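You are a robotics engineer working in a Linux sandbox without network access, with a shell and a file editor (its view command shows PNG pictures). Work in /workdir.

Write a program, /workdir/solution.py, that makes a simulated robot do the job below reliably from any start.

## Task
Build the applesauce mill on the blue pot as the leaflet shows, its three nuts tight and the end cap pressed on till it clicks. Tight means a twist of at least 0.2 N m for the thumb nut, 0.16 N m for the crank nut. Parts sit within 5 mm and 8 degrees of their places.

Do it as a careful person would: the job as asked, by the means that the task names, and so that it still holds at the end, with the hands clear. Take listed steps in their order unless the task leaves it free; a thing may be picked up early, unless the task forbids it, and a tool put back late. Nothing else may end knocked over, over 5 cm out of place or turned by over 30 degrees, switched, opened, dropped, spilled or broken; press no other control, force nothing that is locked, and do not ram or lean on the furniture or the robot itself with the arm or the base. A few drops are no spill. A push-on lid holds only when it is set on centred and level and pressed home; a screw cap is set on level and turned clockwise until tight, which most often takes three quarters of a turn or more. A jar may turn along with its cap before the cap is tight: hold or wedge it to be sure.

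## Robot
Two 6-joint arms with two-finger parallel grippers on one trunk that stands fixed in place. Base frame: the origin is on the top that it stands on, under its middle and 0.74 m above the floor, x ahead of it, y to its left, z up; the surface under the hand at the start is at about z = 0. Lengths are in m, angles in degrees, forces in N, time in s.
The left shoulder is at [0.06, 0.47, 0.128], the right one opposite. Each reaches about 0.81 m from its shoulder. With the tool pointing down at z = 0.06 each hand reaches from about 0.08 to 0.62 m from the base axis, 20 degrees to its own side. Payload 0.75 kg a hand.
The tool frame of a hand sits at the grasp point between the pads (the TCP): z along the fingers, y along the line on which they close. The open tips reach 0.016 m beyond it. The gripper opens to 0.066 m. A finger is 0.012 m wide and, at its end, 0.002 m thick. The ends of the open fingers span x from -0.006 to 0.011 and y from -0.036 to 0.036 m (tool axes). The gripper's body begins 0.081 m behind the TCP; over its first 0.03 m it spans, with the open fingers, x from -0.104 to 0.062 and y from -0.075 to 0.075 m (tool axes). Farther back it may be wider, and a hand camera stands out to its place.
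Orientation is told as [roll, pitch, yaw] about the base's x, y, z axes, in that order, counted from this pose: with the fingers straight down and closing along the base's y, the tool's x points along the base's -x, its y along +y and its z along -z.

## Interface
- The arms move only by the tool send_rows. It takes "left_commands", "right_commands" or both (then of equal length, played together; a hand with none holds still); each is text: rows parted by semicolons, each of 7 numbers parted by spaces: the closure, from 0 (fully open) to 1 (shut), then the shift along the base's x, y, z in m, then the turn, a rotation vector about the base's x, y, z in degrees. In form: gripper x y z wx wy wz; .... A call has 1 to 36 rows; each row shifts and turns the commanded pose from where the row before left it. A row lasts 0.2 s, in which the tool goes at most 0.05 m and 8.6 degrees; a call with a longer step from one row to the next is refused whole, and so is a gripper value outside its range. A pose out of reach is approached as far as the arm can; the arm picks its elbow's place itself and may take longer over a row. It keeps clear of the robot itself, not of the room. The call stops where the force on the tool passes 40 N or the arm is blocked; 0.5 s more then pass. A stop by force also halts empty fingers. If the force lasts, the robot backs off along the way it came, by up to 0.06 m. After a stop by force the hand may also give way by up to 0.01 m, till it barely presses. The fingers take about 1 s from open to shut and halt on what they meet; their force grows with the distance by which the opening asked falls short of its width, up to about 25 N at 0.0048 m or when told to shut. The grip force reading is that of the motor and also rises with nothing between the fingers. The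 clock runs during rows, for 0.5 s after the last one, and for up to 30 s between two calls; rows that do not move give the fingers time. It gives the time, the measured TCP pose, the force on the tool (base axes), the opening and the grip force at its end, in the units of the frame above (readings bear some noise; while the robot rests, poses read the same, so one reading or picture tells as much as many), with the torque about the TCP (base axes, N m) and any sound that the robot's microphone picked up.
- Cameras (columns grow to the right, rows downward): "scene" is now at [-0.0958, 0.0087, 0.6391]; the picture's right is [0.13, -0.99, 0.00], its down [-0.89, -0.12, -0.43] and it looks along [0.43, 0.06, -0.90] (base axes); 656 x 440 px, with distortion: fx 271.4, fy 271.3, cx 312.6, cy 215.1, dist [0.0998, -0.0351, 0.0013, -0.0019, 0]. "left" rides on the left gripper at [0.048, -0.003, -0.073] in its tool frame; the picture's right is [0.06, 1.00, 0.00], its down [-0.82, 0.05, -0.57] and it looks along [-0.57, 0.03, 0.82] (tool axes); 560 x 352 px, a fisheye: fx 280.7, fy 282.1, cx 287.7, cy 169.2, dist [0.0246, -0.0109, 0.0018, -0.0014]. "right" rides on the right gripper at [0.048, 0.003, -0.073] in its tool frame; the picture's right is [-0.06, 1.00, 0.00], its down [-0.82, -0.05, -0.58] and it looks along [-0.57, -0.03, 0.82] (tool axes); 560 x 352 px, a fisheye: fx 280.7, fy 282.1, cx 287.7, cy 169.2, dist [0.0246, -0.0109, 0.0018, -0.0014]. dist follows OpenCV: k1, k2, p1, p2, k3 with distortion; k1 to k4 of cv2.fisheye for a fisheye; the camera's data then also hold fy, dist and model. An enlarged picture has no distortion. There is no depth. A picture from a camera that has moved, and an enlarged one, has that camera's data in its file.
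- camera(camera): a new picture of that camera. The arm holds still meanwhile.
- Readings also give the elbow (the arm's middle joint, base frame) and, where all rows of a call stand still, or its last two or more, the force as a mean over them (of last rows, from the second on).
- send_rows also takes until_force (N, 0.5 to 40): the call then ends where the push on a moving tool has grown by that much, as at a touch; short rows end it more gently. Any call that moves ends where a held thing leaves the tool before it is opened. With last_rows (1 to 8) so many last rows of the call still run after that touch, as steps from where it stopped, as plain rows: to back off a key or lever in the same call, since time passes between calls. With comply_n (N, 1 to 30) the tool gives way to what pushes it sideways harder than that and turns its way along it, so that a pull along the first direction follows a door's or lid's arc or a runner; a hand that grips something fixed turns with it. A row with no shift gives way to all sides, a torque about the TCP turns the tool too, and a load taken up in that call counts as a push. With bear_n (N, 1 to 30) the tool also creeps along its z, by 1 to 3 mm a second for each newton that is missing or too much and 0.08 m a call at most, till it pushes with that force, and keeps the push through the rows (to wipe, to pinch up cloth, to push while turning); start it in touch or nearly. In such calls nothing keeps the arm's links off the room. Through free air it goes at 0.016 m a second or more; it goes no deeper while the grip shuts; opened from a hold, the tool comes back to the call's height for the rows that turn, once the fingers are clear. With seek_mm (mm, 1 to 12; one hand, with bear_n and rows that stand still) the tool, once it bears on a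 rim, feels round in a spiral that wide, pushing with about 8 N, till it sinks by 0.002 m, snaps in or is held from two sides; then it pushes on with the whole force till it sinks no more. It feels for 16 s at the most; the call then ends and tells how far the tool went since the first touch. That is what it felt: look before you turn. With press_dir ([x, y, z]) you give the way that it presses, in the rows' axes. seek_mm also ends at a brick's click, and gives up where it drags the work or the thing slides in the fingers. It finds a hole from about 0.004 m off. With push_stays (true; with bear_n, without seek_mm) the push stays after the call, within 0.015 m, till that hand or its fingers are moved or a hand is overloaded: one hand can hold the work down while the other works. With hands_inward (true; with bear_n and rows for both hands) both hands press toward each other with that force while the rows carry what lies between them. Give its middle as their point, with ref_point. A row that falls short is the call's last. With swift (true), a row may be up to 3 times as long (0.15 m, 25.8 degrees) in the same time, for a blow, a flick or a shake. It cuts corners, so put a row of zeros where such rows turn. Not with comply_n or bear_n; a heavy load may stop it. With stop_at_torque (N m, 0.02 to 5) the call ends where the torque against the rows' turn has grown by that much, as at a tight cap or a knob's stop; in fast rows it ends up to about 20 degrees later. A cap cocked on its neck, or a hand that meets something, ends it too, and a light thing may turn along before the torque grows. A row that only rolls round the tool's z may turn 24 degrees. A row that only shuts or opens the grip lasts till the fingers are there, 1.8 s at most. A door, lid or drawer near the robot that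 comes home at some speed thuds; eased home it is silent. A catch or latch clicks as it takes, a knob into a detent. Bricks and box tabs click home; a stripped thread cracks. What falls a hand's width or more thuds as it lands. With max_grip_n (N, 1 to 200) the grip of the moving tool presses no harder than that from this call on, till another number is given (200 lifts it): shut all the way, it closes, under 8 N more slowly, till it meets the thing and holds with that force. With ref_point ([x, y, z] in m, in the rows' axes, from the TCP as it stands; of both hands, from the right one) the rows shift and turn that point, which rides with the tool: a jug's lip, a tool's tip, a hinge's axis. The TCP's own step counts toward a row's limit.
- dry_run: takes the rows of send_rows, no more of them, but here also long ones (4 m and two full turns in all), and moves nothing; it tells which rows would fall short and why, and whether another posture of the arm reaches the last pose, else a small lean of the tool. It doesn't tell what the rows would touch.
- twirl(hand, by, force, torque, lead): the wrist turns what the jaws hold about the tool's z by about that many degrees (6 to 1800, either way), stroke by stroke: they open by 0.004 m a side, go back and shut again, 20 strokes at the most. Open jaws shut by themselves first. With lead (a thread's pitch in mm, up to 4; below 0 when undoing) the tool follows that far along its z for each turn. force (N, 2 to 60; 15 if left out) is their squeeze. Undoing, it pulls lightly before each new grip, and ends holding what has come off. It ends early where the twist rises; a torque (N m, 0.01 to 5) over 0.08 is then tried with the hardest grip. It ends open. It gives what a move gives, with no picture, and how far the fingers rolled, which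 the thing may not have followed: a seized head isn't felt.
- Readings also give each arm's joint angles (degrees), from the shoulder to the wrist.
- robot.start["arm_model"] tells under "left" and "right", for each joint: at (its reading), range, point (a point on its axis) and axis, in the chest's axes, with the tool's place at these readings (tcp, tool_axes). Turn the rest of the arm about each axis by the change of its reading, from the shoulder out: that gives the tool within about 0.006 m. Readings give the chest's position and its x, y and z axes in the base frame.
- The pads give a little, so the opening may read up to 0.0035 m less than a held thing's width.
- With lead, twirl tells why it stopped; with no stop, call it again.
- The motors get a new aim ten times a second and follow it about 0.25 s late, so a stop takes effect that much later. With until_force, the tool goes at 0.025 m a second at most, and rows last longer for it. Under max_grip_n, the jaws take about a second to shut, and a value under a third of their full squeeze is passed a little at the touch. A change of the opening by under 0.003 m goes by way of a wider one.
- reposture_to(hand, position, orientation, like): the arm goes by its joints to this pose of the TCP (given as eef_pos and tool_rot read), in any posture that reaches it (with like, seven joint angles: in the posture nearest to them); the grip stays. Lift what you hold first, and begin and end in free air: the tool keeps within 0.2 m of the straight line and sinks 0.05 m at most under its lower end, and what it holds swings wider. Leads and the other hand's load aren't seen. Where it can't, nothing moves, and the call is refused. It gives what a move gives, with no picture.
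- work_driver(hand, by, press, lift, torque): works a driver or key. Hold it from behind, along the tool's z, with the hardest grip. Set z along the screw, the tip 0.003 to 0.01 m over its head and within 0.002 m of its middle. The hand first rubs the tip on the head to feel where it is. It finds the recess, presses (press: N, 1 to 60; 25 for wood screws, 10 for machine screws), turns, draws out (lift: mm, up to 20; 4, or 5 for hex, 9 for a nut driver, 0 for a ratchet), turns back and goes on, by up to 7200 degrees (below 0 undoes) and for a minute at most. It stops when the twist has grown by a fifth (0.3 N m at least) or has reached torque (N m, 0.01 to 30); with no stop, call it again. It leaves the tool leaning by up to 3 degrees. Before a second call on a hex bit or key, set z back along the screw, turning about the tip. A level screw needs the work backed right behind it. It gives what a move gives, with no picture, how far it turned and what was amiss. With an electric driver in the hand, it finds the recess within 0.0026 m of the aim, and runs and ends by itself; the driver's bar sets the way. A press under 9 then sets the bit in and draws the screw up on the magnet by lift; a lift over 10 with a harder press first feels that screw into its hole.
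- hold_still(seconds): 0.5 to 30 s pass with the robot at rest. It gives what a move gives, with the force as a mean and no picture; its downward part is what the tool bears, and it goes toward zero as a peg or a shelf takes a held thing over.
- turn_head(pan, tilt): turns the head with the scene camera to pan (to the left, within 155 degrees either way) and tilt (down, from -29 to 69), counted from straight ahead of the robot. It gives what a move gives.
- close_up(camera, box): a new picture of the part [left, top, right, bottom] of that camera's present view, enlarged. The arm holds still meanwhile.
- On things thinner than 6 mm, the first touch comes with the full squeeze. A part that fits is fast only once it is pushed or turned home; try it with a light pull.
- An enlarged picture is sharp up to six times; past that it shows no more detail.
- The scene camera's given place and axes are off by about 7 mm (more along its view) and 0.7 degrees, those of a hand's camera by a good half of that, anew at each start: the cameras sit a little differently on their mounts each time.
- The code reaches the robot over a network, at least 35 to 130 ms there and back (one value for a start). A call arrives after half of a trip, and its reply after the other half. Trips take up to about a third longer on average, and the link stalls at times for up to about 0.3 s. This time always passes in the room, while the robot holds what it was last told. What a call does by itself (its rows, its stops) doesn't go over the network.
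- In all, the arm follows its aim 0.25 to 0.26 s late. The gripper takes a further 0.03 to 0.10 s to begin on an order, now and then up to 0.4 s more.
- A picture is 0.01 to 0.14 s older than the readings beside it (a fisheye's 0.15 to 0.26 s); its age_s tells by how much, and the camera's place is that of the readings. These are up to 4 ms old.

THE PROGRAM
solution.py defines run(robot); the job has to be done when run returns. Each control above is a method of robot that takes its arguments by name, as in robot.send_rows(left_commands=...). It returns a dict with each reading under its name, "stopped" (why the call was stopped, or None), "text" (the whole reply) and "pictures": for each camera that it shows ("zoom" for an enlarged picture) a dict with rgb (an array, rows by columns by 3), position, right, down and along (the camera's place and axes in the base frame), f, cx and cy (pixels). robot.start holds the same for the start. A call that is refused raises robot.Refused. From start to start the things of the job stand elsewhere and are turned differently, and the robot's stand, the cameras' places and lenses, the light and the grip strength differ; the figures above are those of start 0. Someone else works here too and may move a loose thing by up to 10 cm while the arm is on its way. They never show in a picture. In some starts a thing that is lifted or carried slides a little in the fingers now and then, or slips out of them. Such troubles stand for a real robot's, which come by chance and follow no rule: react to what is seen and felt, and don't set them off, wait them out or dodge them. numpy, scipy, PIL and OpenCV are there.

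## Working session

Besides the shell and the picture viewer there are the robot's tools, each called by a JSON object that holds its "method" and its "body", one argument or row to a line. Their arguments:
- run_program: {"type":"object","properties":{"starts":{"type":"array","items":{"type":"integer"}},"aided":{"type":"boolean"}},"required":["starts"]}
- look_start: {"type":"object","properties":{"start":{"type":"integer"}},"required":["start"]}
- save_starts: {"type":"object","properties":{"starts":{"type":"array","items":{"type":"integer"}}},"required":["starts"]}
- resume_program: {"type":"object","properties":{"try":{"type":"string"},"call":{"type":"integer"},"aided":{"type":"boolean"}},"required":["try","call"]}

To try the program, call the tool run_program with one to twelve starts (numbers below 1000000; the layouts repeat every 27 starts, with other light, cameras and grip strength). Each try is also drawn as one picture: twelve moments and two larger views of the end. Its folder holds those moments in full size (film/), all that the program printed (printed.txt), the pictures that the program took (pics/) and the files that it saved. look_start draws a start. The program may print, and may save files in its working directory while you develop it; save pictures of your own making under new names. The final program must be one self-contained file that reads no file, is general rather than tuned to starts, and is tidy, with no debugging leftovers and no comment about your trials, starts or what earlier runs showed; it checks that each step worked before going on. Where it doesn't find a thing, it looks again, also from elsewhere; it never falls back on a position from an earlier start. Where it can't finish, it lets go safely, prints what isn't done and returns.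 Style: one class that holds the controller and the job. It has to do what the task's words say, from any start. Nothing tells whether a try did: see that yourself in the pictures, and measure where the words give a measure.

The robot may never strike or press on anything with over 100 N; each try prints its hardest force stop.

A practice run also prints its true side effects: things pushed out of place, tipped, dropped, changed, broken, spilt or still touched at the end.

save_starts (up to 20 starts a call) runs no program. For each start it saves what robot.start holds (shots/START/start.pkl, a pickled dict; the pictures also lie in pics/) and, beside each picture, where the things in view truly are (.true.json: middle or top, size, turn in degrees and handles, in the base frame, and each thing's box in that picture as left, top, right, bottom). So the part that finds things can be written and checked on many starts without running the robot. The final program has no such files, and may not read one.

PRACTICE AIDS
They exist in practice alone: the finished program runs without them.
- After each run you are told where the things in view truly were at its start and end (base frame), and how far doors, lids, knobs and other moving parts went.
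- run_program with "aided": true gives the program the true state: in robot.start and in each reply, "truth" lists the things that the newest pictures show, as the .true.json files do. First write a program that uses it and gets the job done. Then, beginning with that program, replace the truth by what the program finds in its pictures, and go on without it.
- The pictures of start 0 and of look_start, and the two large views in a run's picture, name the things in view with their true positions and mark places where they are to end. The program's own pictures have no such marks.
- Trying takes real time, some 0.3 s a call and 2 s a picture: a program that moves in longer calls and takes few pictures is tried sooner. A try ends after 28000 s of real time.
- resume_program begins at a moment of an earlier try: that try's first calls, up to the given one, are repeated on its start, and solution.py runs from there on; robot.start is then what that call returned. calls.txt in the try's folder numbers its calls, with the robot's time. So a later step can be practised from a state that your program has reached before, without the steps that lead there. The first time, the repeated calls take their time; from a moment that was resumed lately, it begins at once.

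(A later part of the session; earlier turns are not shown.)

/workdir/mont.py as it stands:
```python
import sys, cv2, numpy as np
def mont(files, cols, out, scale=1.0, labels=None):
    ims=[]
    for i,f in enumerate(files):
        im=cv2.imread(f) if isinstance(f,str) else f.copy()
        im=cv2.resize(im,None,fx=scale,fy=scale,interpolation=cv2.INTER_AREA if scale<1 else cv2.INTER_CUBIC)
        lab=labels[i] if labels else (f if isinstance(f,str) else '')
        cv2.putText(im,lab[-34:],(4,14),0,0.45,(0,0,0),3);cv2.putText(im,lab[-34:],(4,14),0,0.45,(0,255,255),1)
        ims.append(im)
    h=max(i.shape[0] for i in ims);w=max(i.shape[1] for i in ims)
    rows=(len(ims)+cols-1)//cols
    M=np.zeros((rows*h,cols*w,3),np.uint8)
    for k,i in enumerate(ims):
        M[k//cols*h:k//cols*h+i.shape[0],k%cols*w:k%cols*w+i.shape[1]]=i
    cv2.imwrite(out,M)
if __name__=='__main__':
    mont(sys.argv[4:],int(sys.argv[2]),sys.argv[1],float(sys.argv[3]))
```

```bash
cd /workdir
cat > base.py <<'E'
import numpy as np, cv2, pickle, time
from scipy.spatial.transform import Rotation
SHOULDER={'left':np.array([.06,.47,.128]),'right':np.array([.06,-.47,.128])}
L1,L2,L3=0.30594,0.30,0.1997
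def rot(v): return cv2.Rodrigues(np.asarray(v,float))[0]
def rotvec(R): return Rotation.from_matrix(R).as_rotvec()
def rx(a): return rot([a,0,0])
def ry(a): return rot([0,a,0])
def rz(a): return rot([0,0,a])
def pose(R=None,p=(0,0,0)):
    T=np.eye(4)
    if R is not None: T[:3,:3]=R
    T[:3,3]=p
    return T
inv=np.linalg.inv
def apply(T,P): return np.asarray(P)@T[:3,:3].T+T[:3,3]
DOWN=np.diag([-1.,1,-1])
def fk(h,q):
    T=pose(rz(q[0])@ry(q[1]),SHOULDER[h])@pose(ry(q[2]),[0,0,L1])@pose(rz(q[3])@ry(q[4])@rz(q[5]),[0,0,L2])
    return T@pose(p=[0,0,L3])
def ik(h,T):
    w=T[:3,3]-L3*T[:3,2]-SHOULDER[h]
    d=np.linalg.norm(w)
    e=np.arccos(np.clip((d*d-L1*L1-L2*L2)/(2*L1*L2),-1,1))
    a=np.arctan2(w[1],w[0])
    s=np.arccos(w[2]/d)-np.arctan2(L2*np.sin(e),L1+L2*np.cos(e))
    M=(rz(a)@ry(s+e)).T@T[:3,:3]
    return np.array([a,s,e,np.arctan2(M[1,2],M[0,2]),np.arccos(np.clip(M[2,2],-1,1)),np.arctan2(M[2,1],-M[2,0])])
def read_pose(r,h):
    return pose(Rotation.from_euler('xyz',r[h+'_tool_rot'],degrees=True).as_matrix()@DOWN,r[h+'_eef_pos'])
def cam_pose(p):
    U,_,V=np.linalg.svd(np.array([p['right'],p['down'],p['along']]).T)
    return pose(U@V,p['position'])
def tool(p,az,tilt=0,spin=0):
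    return pose(rz(np.radians(az))@ry(-np.radians(tilt))@DOWN@rz(np.radians(spin)),p)
def project(pic,Pc):
    x=Pc[:,:2]/Pc[:,2:]
    if 'model' in pic:
        r2=(x*x).sum(1,keepdims=True); k=pic['dist']
        if pic['model']=='fisheye':
            r=np.sqrt(r2)+1e-12; t=np.arctan(r)
            x=x/r*t*(1+k[0]*t**2+k[1]*t**4+k[2]*t**6+k[3]*t**8)
        else:
            xy=x[:,:1]*x[:,1:]
            x=x*(1+k[0]*r2+k[1]*r2**2+k[4]*r2**3)+np.hstack([2*k[2]*xy+k[3]*(r2+2*x[:,:1]**2),k[2]*(r2+2*x[:,1:]**2)+2*k[3]*xy])
    return x*[pic['f'],pic.get('fy',pic['f'])]+[pic['cx'],pic['cy']]
def rows_of(path,g):
    return ['%.3f %.5f %.5f %.5f %.3f %.3f %.3f'%(g,*(B[:3,3]-A[:3,3]),*np.degrees(rotvec(B[:3,:3]@A[:3,:3].T))) for A,B in zip(path,path[1:])]
def jpath(h,A,B):
    qa,qb=ik(h,A),ik(h,B)
    for n in range(1,200):
        P=[fk(h,qa+(qb-qa)*i/n) for i in range(n+1)]
        if all(np.linalg.norm(b[:3,3]-a[:3,3])<.048 and np.linalg.norm(rotvec(b[:3,:3]@a[:3,:3].T))<np.radians(8.4) for a,b in zip(P,P[1:])): return P
E
python3 - <<'E'
import sys; sys.path.insert(0,'/workdir')
from base import *
np.set_printoptions(precision=4,suppress=True,linewidth=160)
for s in range(4):
    r=pickle.load(open(f'/workdir/shots/{s}/start.pkl','rb'))
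    for h in ('left','right'):
        T=read_pose(r,h); q=ik(h,T)
        print(h,np.degrees(q).round(1),r[h+'_joint angles'],np.abs(fk(h,q)-T).max()<1e-9,(inv(T)@cam_pose(r['pictures'][h]))[:3,3],np.degrees(rotvec((inv(T)@cam_pose(r['pictures'][h]))[:3,:3])))
P=np.array([[pickle.load(open(f'/workdir/shots/{s}/start.pkl','rb'))[h+'_eef_pos'] for h in ('left','right')] for s in range(40)])
print(P.min(0),P.max(0))
E
cat > solution.py <<'E'
import sys; sys.path.insert(0,'/workdir')
from base import *
np.set_printoptions(precision=2,suppress=True,linewidth=160)
def run(robot):
    S={'r':robot.start}; log=[]
    truth=robot.start['truth']
    cmd={h:read_pose(robot.start,h) for h in SHOULDER}
    def go(**goal):
        rows={h:rows_of(jpath(h,cmd[h],T),0) for h,T in goal.items()}
        cmd.update(goal)
        n=max(map(len,rows.values()))+2
        for h in rows: rows[h]+=['0 0 0 0 0 0 0']*(n-len(rows[h]))
        for i in range(0,n,36):
            S['r']=robot.send_rows(**{h+'_commands':';'.join(v[i:i+36]) for h,v in rows.items()})
            if S['r']['stopped']: print('STOP',S['r']['stopped'])
    def rec(tag,pic): log.append(dict(tag=tag,pic=pic,r={k:v for k,v in S['r'].items() if k!='pictures'},cmd=dict(cmd)))
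    go(left=tool([.22,.62,.30],45),right=tool([.22,-.62,.30],-45))
    S['r']=robot.turn_head(pan=4,tilt=57)
    r=robot.camera(camera='scene'); p=r['pictures']['scene']; truth=r['truth']; rec('scene',p)
    for t in truth:
        c=apply(inv(cam_pose(p)),[t['centre']]); (cx,cy),=project(p,c)
        w=max(45,max(t['size'])/c[0,2]*p['f']*0.85)
        rec(t['name'],robot.close_up(camera='scene', box=[cx-w,cy-w*.67,cx+w,cy+w*.67])['pictures']['zoom'])
    rng=np.random.default_rng(1)
    pot=np.array(truth[0]['centre']); col=np.array(truth[1]['centre'])
    mount={h:inv(read_pose(robot.start,h))@cam_pose(robot.start['pictures'][h]) for h in SHOULDER}
    def sample(h):
        sg=1 if h=='left' else -1
        aim=pot+[0.02,.1,-.03] if h=='left' else col+[0.05,0,0]
        while True:
            T=tool([rng.uniform(.12,.42),sg*rng.uniform(.14,.42),rng.uniform(.17,.3)],-sg*rng.uniform(10,120),rng.uniform(-35,30),rng.uniform(-130,130))
            q=np.degrees(ik(h,T))
            c=apply(inv(T@mount[h]),aim)
            if 25<q[2]<150 and abs(q[3])<60 and 25<q[4]<120 and abs(q[5])<150 and abs(c[0])<.35*c[2] and -.4*c[2]<c[1]<0.0: return T
    for i in range(26):
        go(left=sample('left'),right=sample('right'))
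        for h in SHOULDER: rec(h,robot.camera(camera=h)['pictures'][h])
    go(left=tool([.29,.12,.24],-55),right=tool([.25,-.15,.24],60,30))
    f=open('steps.txt','w')
    for d,n in [((0,0,0),3),((1,0,0),6),((-1,0,0),8),((0,1,0),6),((0,-1,0),8),((0,0,-1),6),((0,0,1),8),((0,0,0),3)]:
        for k in range(n):
            row='0 %g %g %g 0 0 0'%tuple(np.array(d)*.001)
            for h in cmd: cmd[h]=pose(p=np.array(d)*.001)@cmd[h]
            r=robot.send_rows(left_commands=row,right_commands=row)
            print(d,r['time_s'],*[x for h in cmd for x in (1000*(read_pose(r,h)-cmd[h])[:3,3],np.degrees(ik(h,read_pose(r,h))-ik(h,cmd[h])))],r['left_ft_force'],file=f)
    pickle.dump(dict(log=log,truth=truth),open('log.pkl','wb'))
E
```

```text
left [-50.   18.9  56.6   0.  105.1 -49.9] [50.0, 7.7, 0.0, 67.8, 0.0, 105.2, 49.8] True [ 0.048  -0.0032 -0.0723] [-28.1096 -26.5245  83.6564]
right [ 55.7  53.   14.    0.1 113.8  55.6] [55.7, 41.9, 0.0, 25.0, 0.1, 113.9, 55.6] True [ 0.0465  0.0032 -0.0727] [-26.9258 -28.7195  90.2029]
left [-10.1  -0.4  78.6   0.  102.1 -10.2] [10.1, -11.5, 0.0, 89.7, 0.0, 102.2, 10.2] True [ 0.0478 -0.0027 -0.0725] [-28.0178 -26.497   83.6595]
right [ 0.1  7.3 87.9 -0.1 85.3  0.2] [0.1, -3.9, 0.0, 99.1, -0.1, 85.4, 0.1] True [ 0.0473  0.0019 -0.0731] [-26.7635 -28.5762  90.2392]
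left [-39.3  13.7  68.8  -0.   98.  -39.2] [39.3, 2.5, 0.0, 79.9, 0.1, 98.1, 39.1] True [ 0.048  -0.0031 -0.0722] [-28.1126 -26.3916  83.6784]
right [ 54.3  41.7  34.   -0.  105.1  54.2] [54.2, 30.5, 0.0, 45.2, 0.0, 105.2, 54.1] True [ 0.0465  0.0021 -0.0724] [-26.9023 -28.5573  90.2749]
left [-40.6  19.   68.1   0.   93.5 -40.6] [40.6, 7.8, 0.0, 79.3, 0.0, 93.6, 40.6] True [ 0.0476 -0.0029 -0.0724] [-27.9727 -26.4206  83.7235]
right [ 60.2  27.7  47.2  -0.1 105.8  60.1] [60.2, 16.4, 0.0, 58.5, 0.0, 105.8, 60.0] True [ 0.0441  0.0014 -0.068 ] [-26.7909 -28.5402  90.2975]
[[ 0.2822  0.1345  0.2313]
 [ 0.2737 -0.5948  0.2039]] [[ 0.4162  0.4799  0.3554]
 [ 0.402  -0.0051  0.2789]]
```

{"method": "run_program", "body": {
  "starts": [0,3,4,7],
  "aided": true
}}

```text
start 0: the program ran to its end; ended at 151 s after 146 calls; force stops 0; side effects: none; picture: runs/007_start0/film.png
truly, at the start (base frame, m): enamel pot middle [0.288, 0.088, 0.04], turned -85.0 degrees; pot collar middle [0.254, -0.149, 0.009], turned -99.0 degrees; mill bowl middle [0.393, 0.345, 0.051], turned -90.0 degrees; sieve disc middle [0.119, 0.228, 0.011], turned -102.0 degrees; spindle middle [0.499, -0.271, 0.06], turned -70.0 degrees; sweep paddle middle [0.22, -0.306, 0.02], turned 174.0 degrees; spring middle [0.376, -0.388, 0.012], turned -32.0 degrees; thrust washer middle [0.446, 0.136, 0.004], turned 20.0 degrees; bridge bar middle [0.404, -0.179, 0.005], turned -94.0 degrees; bearing bush middle [0.259, 0.26, 0.009], turned -37.0 degrees; crank middle [0.551, -0.185, 0.025], turned -1.0 degrees; wooden grip middle [0.097, -0.111, 0.016], turned -53.0 degrees; thumb nut middle [0.272, 0.418, 0.007], turned 120.0 degrees; thumb nut middle [0.449, 0.072,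 0.007], turned 147.0 degrees; crank nut middle [0.444, -0.431, 0.008], turned 45.0 degrees; end cap middle [0.339, -0.321, 0.008], turned 94.0 degrees
truly, at the end (base frame, m): enamel pot middle [0.288, 0.088, 0.04], turned -85.0 degrees; pot collar middle [0.254, -0.149, 0.009], turned -99.0 degrees; mill bowl middle [0.393, 0.345, 0.051], turned -90.0 degrees; sieve disc middle [0.119, 0.228, 0.011], turned -102.0 degrees; spindle middle [0.499, -0.271, 0.06], turned -70.0 degrees; sweep paddle middle [0.22, -0.306, 0.02], turned 174.0 degrees; spring middle [0.376, -0.388, 0.012], turned -32.0 degrees; thrust washer middle [0.446, 0.136, 0.004], turned 20.0 degrees; bridge bar middle [0.404, -0.179, 0.005], turned -94.0 degrees; bearing bush middle [0.259, 0.26, 0.009], turned -37.0 degrees; crank middle [0.551, -0.185, 0.025], turned -1.0 degrees; wooden grip middle [0.097, -0.111, 0.016], turned -53.0 degrees; thumb nut middle [0.272, 0.418, 0.007], turned 120.0 degrees; thumb nut middle [0.449, 0.072, 0.007], turned 147.0 degrees; crank nut middle [0.444, -0.431, 0.008], turned 45.0 degrees; end cap middle [0.339, -0.321, 0.008], turned 94.0 degrees

start 3: the program ran to its end; ended at 143 s after 146 calls; force stops 0; side effects: none; picture: runs/007_start3/film.png
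truly, at the start (base frame, m): enamel pot middle [0.273, 0.091, 0.04], turned -4.0 degrees; pot collar middle [0.225, -0.13, 0.009], turned -105.0 degrees; mill bowl middle [0.393, 0.345, 0.051], turned -90.0 degrees; sieve disc middle [0.236, 0.275, 0.011], turned -84.0 degrees; spindle middle [0.425, -0.322, 0.06], turned -77.0 degrees; sweep paddle middle [0.116, -0.337, 0.02], turned 101.0 degrees; spring middle [0.423, -0.427, 0.012], turned -89.0 degrees; thrust washer middle [0.169, 0.375, 0.004], turned 0.0 degrees; bridge bar middle [0.377, -0.13, 0.005], turned -95.0 degrees; bearing bush middle [0.099, 0.137, 0.009], turned 104.0 degrees; crank middle [0.458, -0.115, 0.025], turned -87.0 degrees; wooden grip middle [0.212, -0.273, 0.016], turned 78.0 degrees; thumb nut middle [0.263, 0.421, 0.007], turned 151.0 degrees; thumb nut middle [0.232, 0.364, 0.007], turned 172.0 degrees; crank nut middle [0.496, -0.223, 0.008], turned -119.0 degrees; end cap middle [0.417, -0.386, 0.008], turned -46.0 degrees
truly, at the end (base frame, m): enamel pot middle [0.273, 0.091, 0.04], turned -4.0 degrees; pot collar middle [0.225, -0.13, 0.009], turned -105.0 degrees; mill bowl middle [0.393, 0.345, 0.051], turned -90.0 degrees; sieve disc middle [0.236, 0.275, 0.011], turned -84.0 degrees; spindle middle [0.425, -0.322, 0.06], turned -77.0 degrees; sweep paddle middle [0.116, -0.337, 0.02], turned 101.0 degrees; spring middle [0.423, -0.427, 0.012], turned -89.0 degrees; thrust washer middle [0.169, 0.375, 0.004], turned 0.0 degrees; bridge bar middle [0.377, -0.13, 0.005], turned -95.0 degrees; bearing bush middle [0.099, 0.137, 0.009], turned 104.0 degrees; crank middle [0.458, -0.115, 0.025], turned -87.0 degrees; wooden grip middle [0.212, -0.273, 0.016], turned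 78.0 degrees; thumb nut middle [0.263, 0.421, 0.007], turned 151.0 degrees; thumb nut middle [0.232, 0.364, 0.007], turned 172.0 degrees; crank nut middle [0.496, -0.223, 0.008], turned -119.0 degrees; end cap middle [0.417, -0.386, 0.008], turned -46.0 degrees

start 4: the program ran to its end; ended at 158 s after 146 calls; force stops 0; side effects: none; picture: runs/007_start4/film.png
truly, at the start (base frame, m): enamel pot middle [0.294, 0.085, 0.04], turned -90.0 degrees; pot collar middle [0.275, -0.144, 0.009], turned -85.0 degrees; mill bowl middle [0.393, 0.345, 0.051], turned -90.0 degrees; sieve disc middle [0.229, 0.302, 0.011], turned 153.0 degrees; spindle middle [0.382, -0.337, 0.06], turned -66.0 degrees; sweep paddle middle [0.271, -0.323, 0.02], turned -8.0 degrees; spring middle [0.515, -0.321, 0.012], turned 120.0 degrees; thrust washer middle [0.25, 0.451, 0.004], turned -41.0 degrees; bridge bar middle [0.413, -0.168, 0.005], turned -90.0 degrees; bearing bush middle [0.026, 0.285, 0.009], turned 13.0 degrees; crank middle [0.421, -0.003, 0.025], turned 105.0 degrees; wooden grip middle [0.03, -0.128, 0.016], turned 145.0 degrees; thumb nut middle [0.122, 0.02, 0.007], turned 129.0 degrees; thumb nut middle [0.415, 0.198, 0.007], turned 109.0 degrees; crank nut middle [0.534, -0.196, 0.008], turned -43.0 degrees; end cap middle [0.127, -0.161, 0.008], turned -127.0 degrees
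truly, at the end (base frame, m): enamel pot middle [0.294, 0.085, 0.04], turned -90.0 degrees; pot collar middle [0.275, -0.144, 0.009], turned -85.0 degrees; mill bowl middle [0.393, 0.345, 0.051], turned -90.0 degrees; sieve disc middle [0.229, 0.302, 0.011], turned 153.0 degrees; spindle middle [0.382, -0.337, 0.06], turned -66.0 degrees; sweep paddle middle [0.271, -0.323, 0.02], turned -8.0 degrees; spring middle [0.515, -0.321, 0.012], turned 120.0 degrees; thrust washer middle [0.25, 0.451, 0.004], turned -41.0 degrees; bridge bar middle [0.413, -0.168, 0.005], turned -90.0 degrees; bearing bush middle [0.026, 0.285, 0.009], turned 13.0 degrees; crank middle [0.421, -0.003, 0.025], turned 105.0 degrees; wooden grip middle [0.03, -0.128, 0.016], turned 145.0 degrees; thumb nut middle [0.122, 0.02, 0.007], turned 129.0 degrees; thumb nut middle [0.415, 0.198, 0.007], turned 109.0 degrees; crank nut middle [0.534, -0.196, 0.008], turned -43.0 degrees; end cap middle [0.127, -0.161, 0.008], turned -127.0 degrees

start 7: the program ran to its end; ended at 138 s after 146 calls; force stops 0; side effects: none; picture: runs/007_start7/film.png
truly, at the start (base frame, m): enamel pot middle [0.305, 0.091, 0.04], turned -86.0 degrees; pot collar middle [0.235, -0.164, 0.009], turned -106.0 degrees; mill bowl middle [0.394, 0.354, 0.051], turned -89.0 degrees; sieve disc middle [0.06, 0.208, 0.011], turned -23.0 degrees; spindle middle [0.456, -0.316, 0.06], turned -85.0 degrees; sweep paddle middle [0.16, -0.341, 0.02], turned -8.0 degrees; spring middle [0.577, -0.264, 0.012], turned -167.0 degrees; thrust washer middle [0.183, 0.175, 0.004], turned 44.0 degrees; bridge bar middle [0.43, -0.145, 0.005], turned -86.0 degrees; bearing bush middle [0.23, 0.489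, 0.009], turned -155.0 degrees; crank middle [0.352, -0.345, 0.025], turned -113.0 degrees; wooden grip middle [0.412, -0.403, 0.016], turned 173.0 degrees; thumb nut middle [0.186, 0.35, 0.007], turned 5.0 degrees; thumb nut middle [0.238, 0.364, 0.007], turned -100.0 degrees; crank nut middle [0.437, 0.041, 0.008], turned 51.0 degrees; end cap middle [0.606, -0.321, 0.008], turned -173.0 degrees
truly, at the end (base frame, m): enamel pot middle [0.305, 0.091, 0.04], turned -86.0 degrees; pot collar middle [0.235, -0.164, 0.009], turned -106.0 degrees; mill bowl middle [0.394, 0.354, 0.051], turned -89.0 degrees; sieve disc middle [0.06, 0.208, 0.011], turned -23.0 degrees; spindle middle [0.456, -0.316, 0.06], turned -85.0 degrees; sweep paddle middle [0.16, -0.341, 0.02], turned -8.0 degrees; spring middle [0.577, -0.264, 0.012], turned -167.0 degrees; thrust washer middle [0.183, 0.175, 0.004], turned 44.0 degrees; bridge bar middle [0.43, -0.145, 0.005], turned -86.0 degrees; bearing bush middle [0.23, 0.489, 0.009], turned -155.0 degrees; crank middle [0.352, -0.345, 0.025], turned -113.0 degrees; wooden grip middle [0.412, -0.403, 0.016], turned 173.0 degrees; thumb nut middle [0.186, 0.35, 0.007], turned 5.0 degrees; thumb nut middle [0.238, 0.364, 0.007], turned -100.0 degrees; crank nut middle [0.437, 0.041, 0.008], turned 51.0 degrees; end cap middle [0.606, -0.321, 0.008], turned -173.0 degrees
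```

```bash
cd /workdir; cut -c1-75 runs/007_start0/steps.txt | awk 'NR<=2 || NR%2==1'; for s in 0 3 4 7; do head -3 runs/007_start$s/steps.txt | tail -1;  done; python3 mont.py v/a.jpg 3 1 $(ls runs/007_start4/pics/*left.png | sed -n 2,4p)  $(ls runs/007_start4/pics/*right.png | sed -n 2,3p) runs/007_start4/pics/00[1-9]_scene.png
```

```text
(0, 0, 0) 114.6 [1.1 3.7 2.5] [ 0.79 -0.26 -0.11 -0.81  0.66  0.9 ] [1.4 0.
(0, 0, 0) 115.4 [1.  3.6 2.5] [ 0.77 -0.25 -0.12 -0.81  0.66  0.88] [1.3 0.
(0, 0, 0) 116.2 [1.1 3.5 2.5] [ 0.78 -0.22 -0.16 -0.81  0.68  0.88] [1.2 0.
(1, 0, 0) 117.7 [-1.   3.3  2.5] [ 0.52 -0.51  0.24 -0.81  0.46  0.63] [-0.
(1, 0, 0) 119.2 [-2.6  2.9  2.2] [ 0.31 -0.64  0.47 -0.81  0.35  0.42] [-0.
(1, 0, 0) 120.8 [-3.2  2.   2.3] [ 0.17 -0.62  0.44 -0.81  0.27  0.28] [-1.
(-1, 0, 0) 122.3 [-1.1  1.9  2.4] [ 0.4  -0.35  0.03 -0.81  0.41  0.51] [ 0
(-1, 0, 0) 123.8 [0.  1.1 2.2] [ 0.47 -0.08 -0.3  -0.81  0.47  0.58] [ 1.1 
(-1, 0, 0) 125.4 [0.8 0.6 2. ] [ 0.52  0.17 -0.62 -0.81  0.63  0.63] [ 1.4 
(-1, 0, 0) 126.9 [ 0.8  0.5 -0.2] [ 0.47  0.43 -0.56 -0.72  0.71  0.59] [1.
(0, 1, 0) 128.4 [ 0.4 -1.2 -2. ] [ 0.3   0.8  -0.72 -0.72  0.71  0.42] [ 0.
(0, 1, 0) 130.0 [ 0.1 -1.9 -4.8] [ 0.21  1.05 -0.54 -0.73  0.57  0.34] [ 0.
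(0, 1, 0) 131.5 [ 0.3 -2.6 -7.4] [ 0.19  1.37 -0.48 -0.73  0.49  0.31] [-0.
(0, -1, 0) 133.1 [ 0.3 -0.4 -7.2] [ 0.35  0.99  0.01 -0.73  0.38  0.48] [-0
(0, -1, 0) 134.6 [ 0.3  1.  -6.6] [ 0.46  0.68  0.33 -0.73  0.28  0.58] [-0
(0, -1, 0) 136.1 [ 0.2  1.5 -4.3] [ 0.48  0.32  0.38 -0.72  0.18  0.61] [1.
(0, -1, 0) 137.7 [0.4 1.5 0.4] [ 0.5  -0.   -0.07 -0.71  0.35  0.62] [1.4 1
(0, 0, -1) 139.2 [0.4 1.3 2.6] [ 0.48  0.   -0.5  -0.71  0.68  0.6 ] [1.5 0
(0, 0, -1) 140.7 [0.6 0.9 2.9] [ 0.47  0.03 -0.59 -0.71  0.65  0.6 ] [0.9 0
(0, 0, -1) 142.3 [0.6 0.8 2. ] [ 0.46  0.1  -0.52 -0.71  0.6   0.6 ] [1.1 0
(0, 0, 1) 143.8 [ 0.5  0.8 -0.2] [ 0.45  0.12 -0.12 -0.71  0.29  0.59] [1. 
(0, 0, 1) 145.4 [ 0.2  1.3 -1.6] [ 0.46  0.04  0.25 -0.71  0.09  0.59] [ 0.
(0, 0, 1) 146.9 [-0.3  2.  -3.3] [ 0.46 -0.03  0.68 -0.72 -0.07  0.58] [ 0.
(0, 0, 1) 148.5 [-0.3  1.7 -1.6] [ 0.43 -0.02  0.34 -0.72  0.16  0.55] [-0.
(0, 0, 0) 150.0 [-0.2  1.4 -1.1] [ 0.42 -0.02  0.24 -0.71  0.16  0.54] [ 0.
(0, 0, 0) 116.2 [1.1 3.5 2.5] [ 0.78 -0.22 -0.16 -0.81  0.68  0.88] [1.2 0.  0.5] [-1.15  0.64 -0.97  2.18  1.31 -2.17] [-0.9, 4.6, 0.1]
(0, 0, 0) 109.6 [-1.6  1.3  2.4] [ 0.3  -0.53  0.28 -0.8   0.03  0.41] [-1.4 -5.4  4.4] [-1.28 -1.09  0.18  2.24  0.89 -2.23] [-5.9, 8.6, -5.8]
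(0, 0, 0) 122.0 [-0.5  2.1  1.1] [ 0.43 -0.57  0.59 -0.7  -0.23  0.47] [-1.  -1.  -0.2] [-0.79  0.49 -0.82  1.83  1.7  -1.66] [-5.8, 9.3, -5.2]
(0, 0, 0) 103.9 [0.4 1.7 3.5] [ 0.46 -0.04 -0.62 -0.61  0.84  0.39] [ 2.  -0.6 -2. ] [-1.12  0.87 -0.83  1.78  1.34 -2.29] [-2.7, 4.8, -1.1]
```

View /workdir/v/a.jpg

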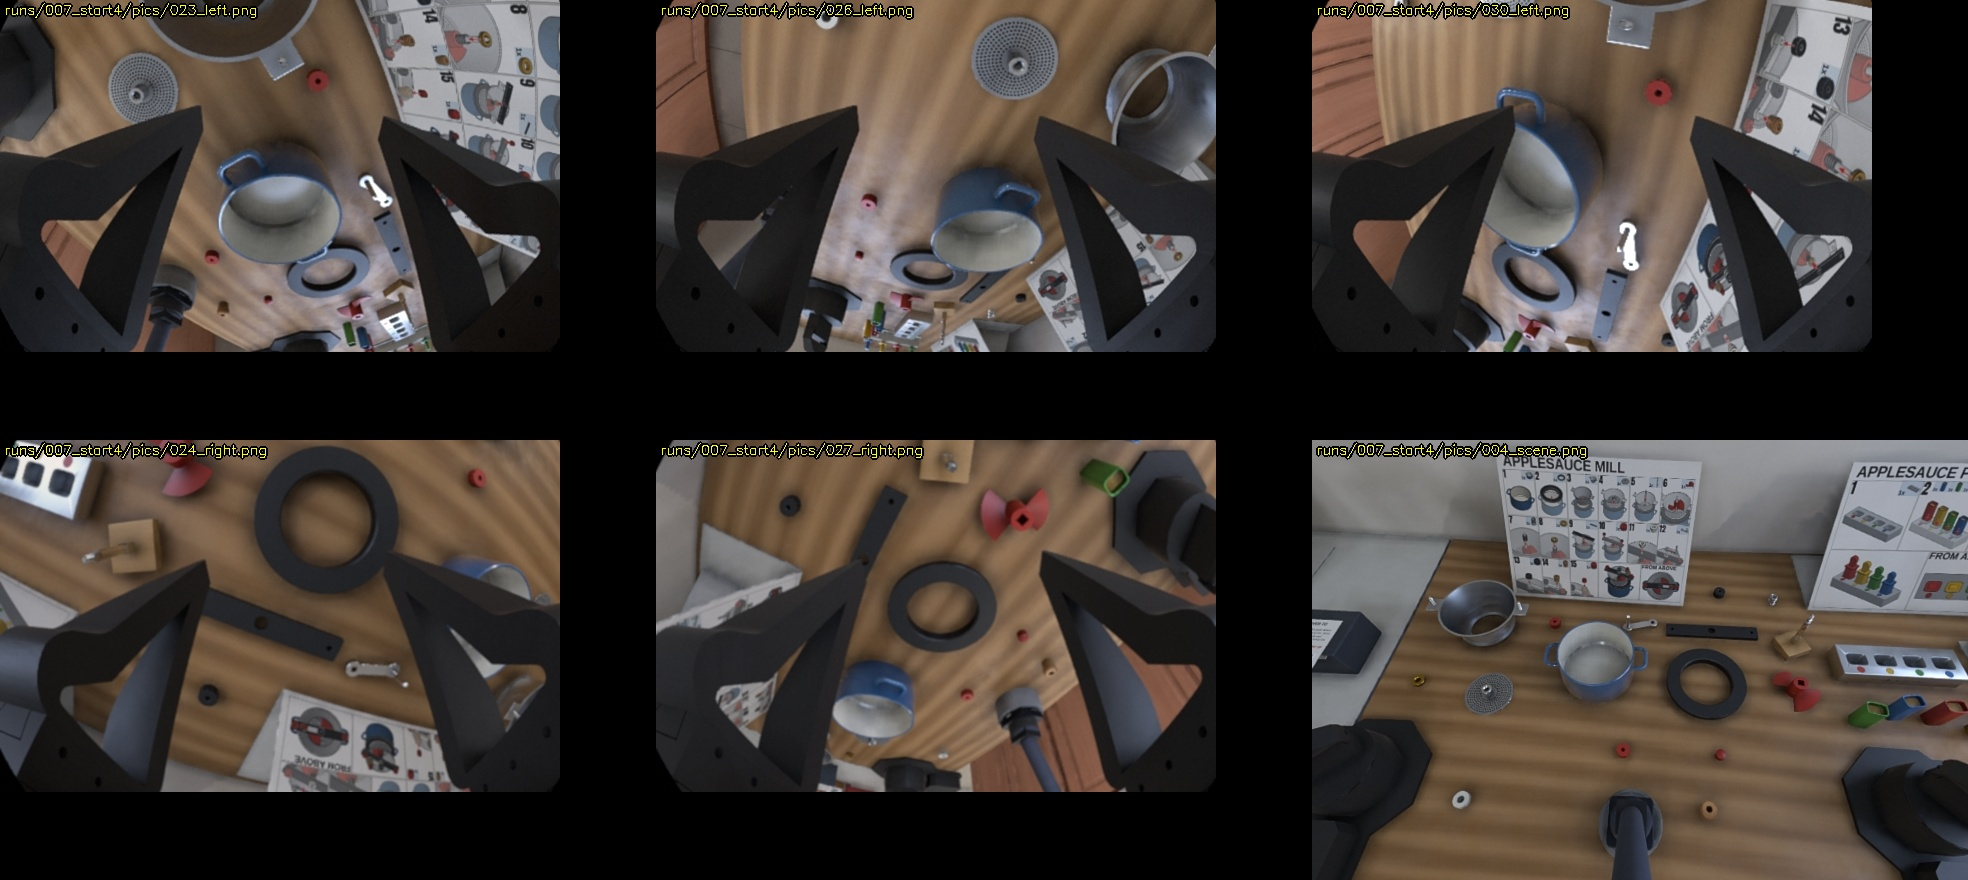

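```bash
cd /workdir; python3 -c "import matplotlib; print(matplotlib.__version__)"; python3 - <<'E'
import sys,re; sys.path.insert(0,'/workdir')
from base import *
np.set_printoptions(precision=2,suppress=True,linewidth=160)
for s in (0,3):
  L=pickle.load(open(f'runs/007_start{s}/log.pkl','rb'))['log']
  for h in SHOULDER:
    M=[inv(read_pose(e['r'],h))@cam_pose(e['pic']) for e in L if e['tag']==h]
    v=np.array([np.r_[m[:3,3]*1000,np.degrees(rotvec(m[:3,:3]))] for m in M]); print(s,h,v.mean(0),v.std(0))
    sg=np.array([-1,1,1,-1,1,-1]) if h=='left' else 1
    d=np.array([np.degrees(ik(h,read_pose(e['r'],h)))-sg*np.delete(e['r'][h+'_joint angles'],2) for e in L if e['tag']==h]); print('  ik-read',d.mean(0),d.std(0))
    d=np.array([np.degrees(ik(h,read_pose(e['r'],h))-ik(h,e['cmd'][h])) for e in L if e['tag']==h])
    q=np.array([np.degrees(ik(h,e['cmd'][h])) for e in L if e['tag']==h]); dq=np.sign(np.diff(q,axis=0))
    for sgn in (1,-1): print('  dir',sgn,np.array([d[1:,j][dq[:,j]==sgn].mean() for j in range(6)]),np.array([d[1:,j][dq[:,j]==sgn].std() for j in range(6)]))
E
cat > solution.py <<'E'
import sys; sys.path.insert(0,'/workdir')
from base import *
def run(robot):
    S={'r':robot.start}; log=[]
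    cmd={h:read_pose(robot.start,h) for h in SHOULDER}
    def go(tag,extra=0,**goal):
        rows={h:rows_of(jpath(h,cmd[h],T),0) for h,T in goal.items()}
        cmd.update(goal)
        n=max(map(len,rows.values()))+extra
        for h in rows: rows[h]+=['0 0 0 0 0 0 0']*(n-len(rows[h]))
        r=robot.send_rows(**{h+'_commands':';'.join(v) for h,v in rows.items()})
        log.append(dict(tag=tag,cmd=dict(cmd),r=r))
    go('a',left=tool([.29,.12,.24],-55),right=tool([.33,-.12,.24],60,30))
    def step(tag,d,extra=0):
        go(tag,extra,**{h:fk(h,ik(h,cmd[h])+np.radians(d)*np.array([1,1,-1,1,1,1])) for h in cmd})
    for i in range(3): step('rest',0,10)
    for i in range(20): step('up',.15)
    for i in range(24): step('down',-.15)
    for i in range(3): step('rest',0,10)
    for i in range(8): step('up',.5)
    for i in range(8): step('down',-.5)
    for d in (2,-2,2,-2,4,-4,1.5,-1.5,1.5):
        step('big',d); step('rest',0)
    pickle.dump(log,open('log.pkl','wb'))
E
```

```text
0 left [ 47.9   -2.88 -72.26 -28.11 -26.45  83.68] [0.24 0.22 0.13 0.07 0.09 0.04]
  ik-read [  0.    11.23 -11.21  -0.02  -0.03  -0.02] [0.03 0.04 0.04 0.07 0.04 0.05]
  dir 1 [ 0.29  0.16 -1.28 -0.55  1.13 -0.04] [0.28 0.55 0.62 0.7  0.8  0.4 ]
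  dir -1 [ 0.18  1.   -0.63 -0.14  1.88  0.34] [0.58 0.7  0.7  0.74 0.8  0.82]
0 right [ 47.54   2.22 -72.7  -26.81 -28.56  90.24] [0.75 0.66 0.2  0.08 0.07 0.04]
  ik-read [ -0.    11.21 -11.21   0.01  -0.03   0.03] [0.04 0.04 0.06 0.05 0.06 0.06]
  dir 1 [-0.66  0.11 -2.39  0.54  2.02 -0.91] [0.72 0.84 0.93 0.76 1.25 0.73]
  dir -1 [-0.61  1.47 -1.69  0.57  3.22 -0.07] [0.57 0.88 1.04 0.81 1.12 0.68]
3 left [ 47.79  -2.94 -72.42 -28.05 -26.49  83.69] [0.2  0.23 0.16 0.06 0.06 0.04]
  ik-read [  0.    11.22 -11.19   0.    -0.03  -0.04] [0.04 0.04 0.06 0.06 0.07 0.05]
  dir 1 [ 0.06  0.29 -1.18 -0.54  1.29  0.04] [0.33 0.55 0.44 0.72 0.72 0.55]
  dir -1 [ 0.16  1.14 -1.16 -0.25  1.09  0.14] [0.53 0.68 0.56 0.8  0.55 0.57]
3 right [ 45.35   2.52 -68.41 -26.85 -28.51  90.29] [0.57 0.73 0.19 0.06 0.04 0.02]
  ik-read [ -0.01  11.22 -11.2    0.04  -0.02   0.03] [0.04 0.05 0.05 0.05 0.05 0.06]
  dir 1 [-0.59 -0.03 -1.56  0.3   1.98 -0.73] [0.49 0.45 0.76 0.69 0.87 0.63]
  dir -1 [-0.41  1.31 -0.85  0.84  2.15 -0.21] [0.49 0.93 0.51 0.66 0.87 0.59]Traceback (most recent call last):
  File "<string>", line 1, in <module>
    import matplotlib; print(matplotlib.__version__)
    ^^^^^^^^^^^^^^^^^
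ModuleNotFoundError: No module named 'matplotlib'
```

{"method": "run_program", "body": {
  "starts": [0,3],
  "aided": true
}}

```text
start 0: the program ran to its end; ended at 82 s after 85 calls; force stops 0; side effects: none; picture: runs/008_start0/film.png
truly, at the start (base frame, m): enamel pot middle [0.288, 0.088, 0.04], turned -85.0 degrees; pot collar middle [0.254, -0.149, 0.009], turned -99.0 degrees; mill bowl middle [0.393, 0.345, 0.051], turned -90.0 degrees; sieve disc middle [0.119, 0.228, 0.011], turned -102.0 degrees; spindle middle [0.499, -0.271, 0.06], turned -70.0 degrees; sweep paddle middle [0.22, -0.306, 0.02], turned 174.0 degrees; spring middle [0.376, -0.388, 0.012], turned -32.0 degrees; thrust washer middle [0.446, 0.136, 0.004], turned 20.0 degrees; bridge bar middle [0.404, -0.179, 0.005], turned -94.0 degrees; bearing bush middle [0.259, 0.26, 0.009], turned -37.0 degrees; crank middle [0.551, -0.185, 0.025], turned -1.0 degrees; wooden grip middle [0.097, -0.111, 0.016], turned -53.0 degrees; thumb nut middle [0.272, 0.418, 0.007], turned 120.0 degrees; thumb nut middle [0.449, 0.072, 0.007], turned 147.0 degrees; crank nut middle [0.444, -0.431, 0.008], turned 45.0 degrees; end cap middle [0.339, -0.321, 0.008], turned 94.0 degrees
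truly, at the end (base frame, m): enamel pot middle [0.288, 0.088, 0.04], turned -85.0 degrees; pot collar middle [0.254, -0.149, 0.009], turned -99.0 degrees; mill bowl middle [0.393, 0.345, 0.051], turned -90.0 degrees; sieve disc middle [0.119, 0.228, 0.011], turned -102.0 degrees; spindle middle [0.499, -0.271, 0.06], turned -70.0 degrees; sweep paddle middle [0.22, -0.306, 0.02], turned 174.0 degrees; spring middle [0.376, -0.388, 0.012], turned -32.0 degrees; thrust washer middle [0.446, 0.136, 0.004], turned 20.0 degrees; bridge bar middle [0.404, -0.179, 0.005], turned -94.0 degrees; bearing bush middle [0.259, 0.26, 0.009], turned -37.0 degrees; crank middle [0.551, -0.185, 0.025], turned -1.0 degrees; wooden grip middle [0.097, -0.111, 0.016], turned -53.0 degrees; thumb nut middle [0.272, 0.418, 0.007], turned 120.0 degrees; thumb nut middle [0.449, 0.072, 0.007], turned 147.0 degrees; crank nut middle [0.444, -0.431, 0.008], turned 45.0 degrees; end cap middle [0.339, -0.321, 0.008], turned 94.0 degrees

start 3: the program ran to its end; ended at 78 s after 85 calls; force stops 0; side effects: none; picture: runs/008_start3/film.png
truly, at the start (base frame, m): enamel pot middle [0.273, 0.091, 0.04], turned -4.0 degrees; pot collar middle [0.225, -0.13, 0.009], turned -105.0 degrees; mill bowl middle [0.393, 0.345, 0.051], turned -90.0 degrees; sieve disc middle [0.236, 0.275, 0.011], turned -84.0 degrees; spindle middle [0.425, -0.322, 0.06], turned -77.0 degrees; sweep paddle middle [0.116, -0.337, 0.02], turned 101.0 degrees; spring middle [0.423, -0.427, 0.012], turned -89.0 degrees; thrust washer middle [0.169, 0.375, 0.004], turned 0.0 degrees; bridge bar middle [0.377, -0.13, 0.005], turned -95.0 degrees; bearing bush middle [0.099, 0.137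, 0.009], turned 104.0 degrees; crank middle [0.458, -0.115, 0.025], turned -87.0 degrees; wooden grip middle [0.212, -0.273, 0.016], turned 78.0 degrees; thumb nut middle [0.263, 0.421, 0.007], turned 151.0 degrees; thumb nut middle [0.232, 0.364, 0.007], turned 172.0 degrees; crank nut middle [0.496, -0.223, 0.008], turned -119.0 degrees; end cap middle [0.417, -0.386, 0.008], turned -46.0 degrees
truly, at the end (base frame, m): enamel pot middle [0.273, 0.091, 0.04], turned -4.0 degrees; pot collar middle [0.225, -0.13, 0.009], turned -105.0 degrees; mill bowl middle [0.393, 0.345, 0.051], turned -90.0 degrees; sieve disc middle [0.236, 0.275, 0.011], turned -84.0 degrees; spindle middle [0.425, -0.322, 0.06], turned -77.0 degrees; sweep paddle middle [0.116, -0.337, 0.02], turned 101.0 degrees; spring middle [0.423, -0.427, 0.012], turned -89.0 degrees; thrust washer middle [0.169, 0.375, 0.004], turned 0.0 degrees; bridge bar middle [0.377, -0.13, 0.005], turned -95.0 degrees; bearing bush middle [0.099, 0.137, 0.009], turned 104.0 degrees; crank middle [0.458, -0.115, 0.025], turned -87.0 degrees; wooden grip middle [0.212, -0.273, 0.016], turned 78.0 degrees; thumb nut middle [0.263, 0.421, 0.007], turned 151.0 degrees; thumb nut middle [0.232, 0.364, 0.007], turned 172.0 degrees; crank nut middle [0.496, -0.223, 0.008], turned -119.0 degrees; end cap middle [0.417, -0.386, 0.008], turned -46.0 degrees
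```

```bash
cd /workdir; cat > plot.py <<'E'
import numpy as np, cv2
COL=[(200,0,0),(0,0,220),(0,150,0),(150,0,150),(0,150,200),(0,0,0)]
def plot(series,title='',w=480,h=240):
    im=np.full((h,w,3),255,np.uint8)
    series=[(np.arange(len(s)),np.asarray(s)) if not isinstance(s,tuple) else s for s in series]
    x0=min(np.min(s[0]) for s in series);x1=max(np.max(s[0]) for s in series);y0=min(np.min(s[1]) for s in series);y1=max(np.max(s[1]) for s in series)+1e-9
    for (x,y),c in zip(series,COL):
        P=np.c_[(np.asarray(x)-x0)/(x1-x0)*(w-50)+45,(y1-np.asarray(y))/(y1-y0)*(h-30)+20].astype(np.int32)
        cv2.polylines(im,[P],False,c,1,cv2.LINE_AA)
        for p in P: cv2.circle(im,tuple(map(int,p)),1,c,-1)
    cv2.putText(im,title,(150,12),0,.45,(0,0,0));cv2.putText(im,'%.2f'%y1,(0,24),0,.4,(0,0,0));cv2.putText(im,'%.2f'%y0,(0,h-8),0,.4,(0,0,0))
    return im
def grid(ims,cols,out):
    while len(ims)%cols: ims.append(np.zeros_like(ims[0]))
    cv2.imwrite(out,np.vstack([np.hstack(ims[i:i+cols]) for i in range(0,len(ims),cols)]))
E
python3 - <<'E'
from base import *; from plot import *
L=pickle.load(open('runs/008_start0/log.pkl','rb'))
ims=[]
for h in SHOULDER:
    c=np.degrees([ik(h,e['cmd'][h]) for e in L]); m=np.degrees([ik(h,read_pose(e['r'],h)) for e in L])
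    for j in range(6): ims.append(plot([c[:,j],m[:,j]],f'{h} q{j}'))
    d=np.array([read_pose(e['r'],h)[:3,3]-e['cmd'][h][:3,3] for e in L])*1000
    ims.append(plot(list(d.T),'xyz err'))
    d=np.degrees([rotvec(read_pose(e['r'],h)[:3,:3]@e['cmd'][h][:3,:3].T) for e in L])
    ims.append(plot(list(d.T),'rot err'))
grid(ims,4,'v/a.png')
E
```

```text
(no output)
```

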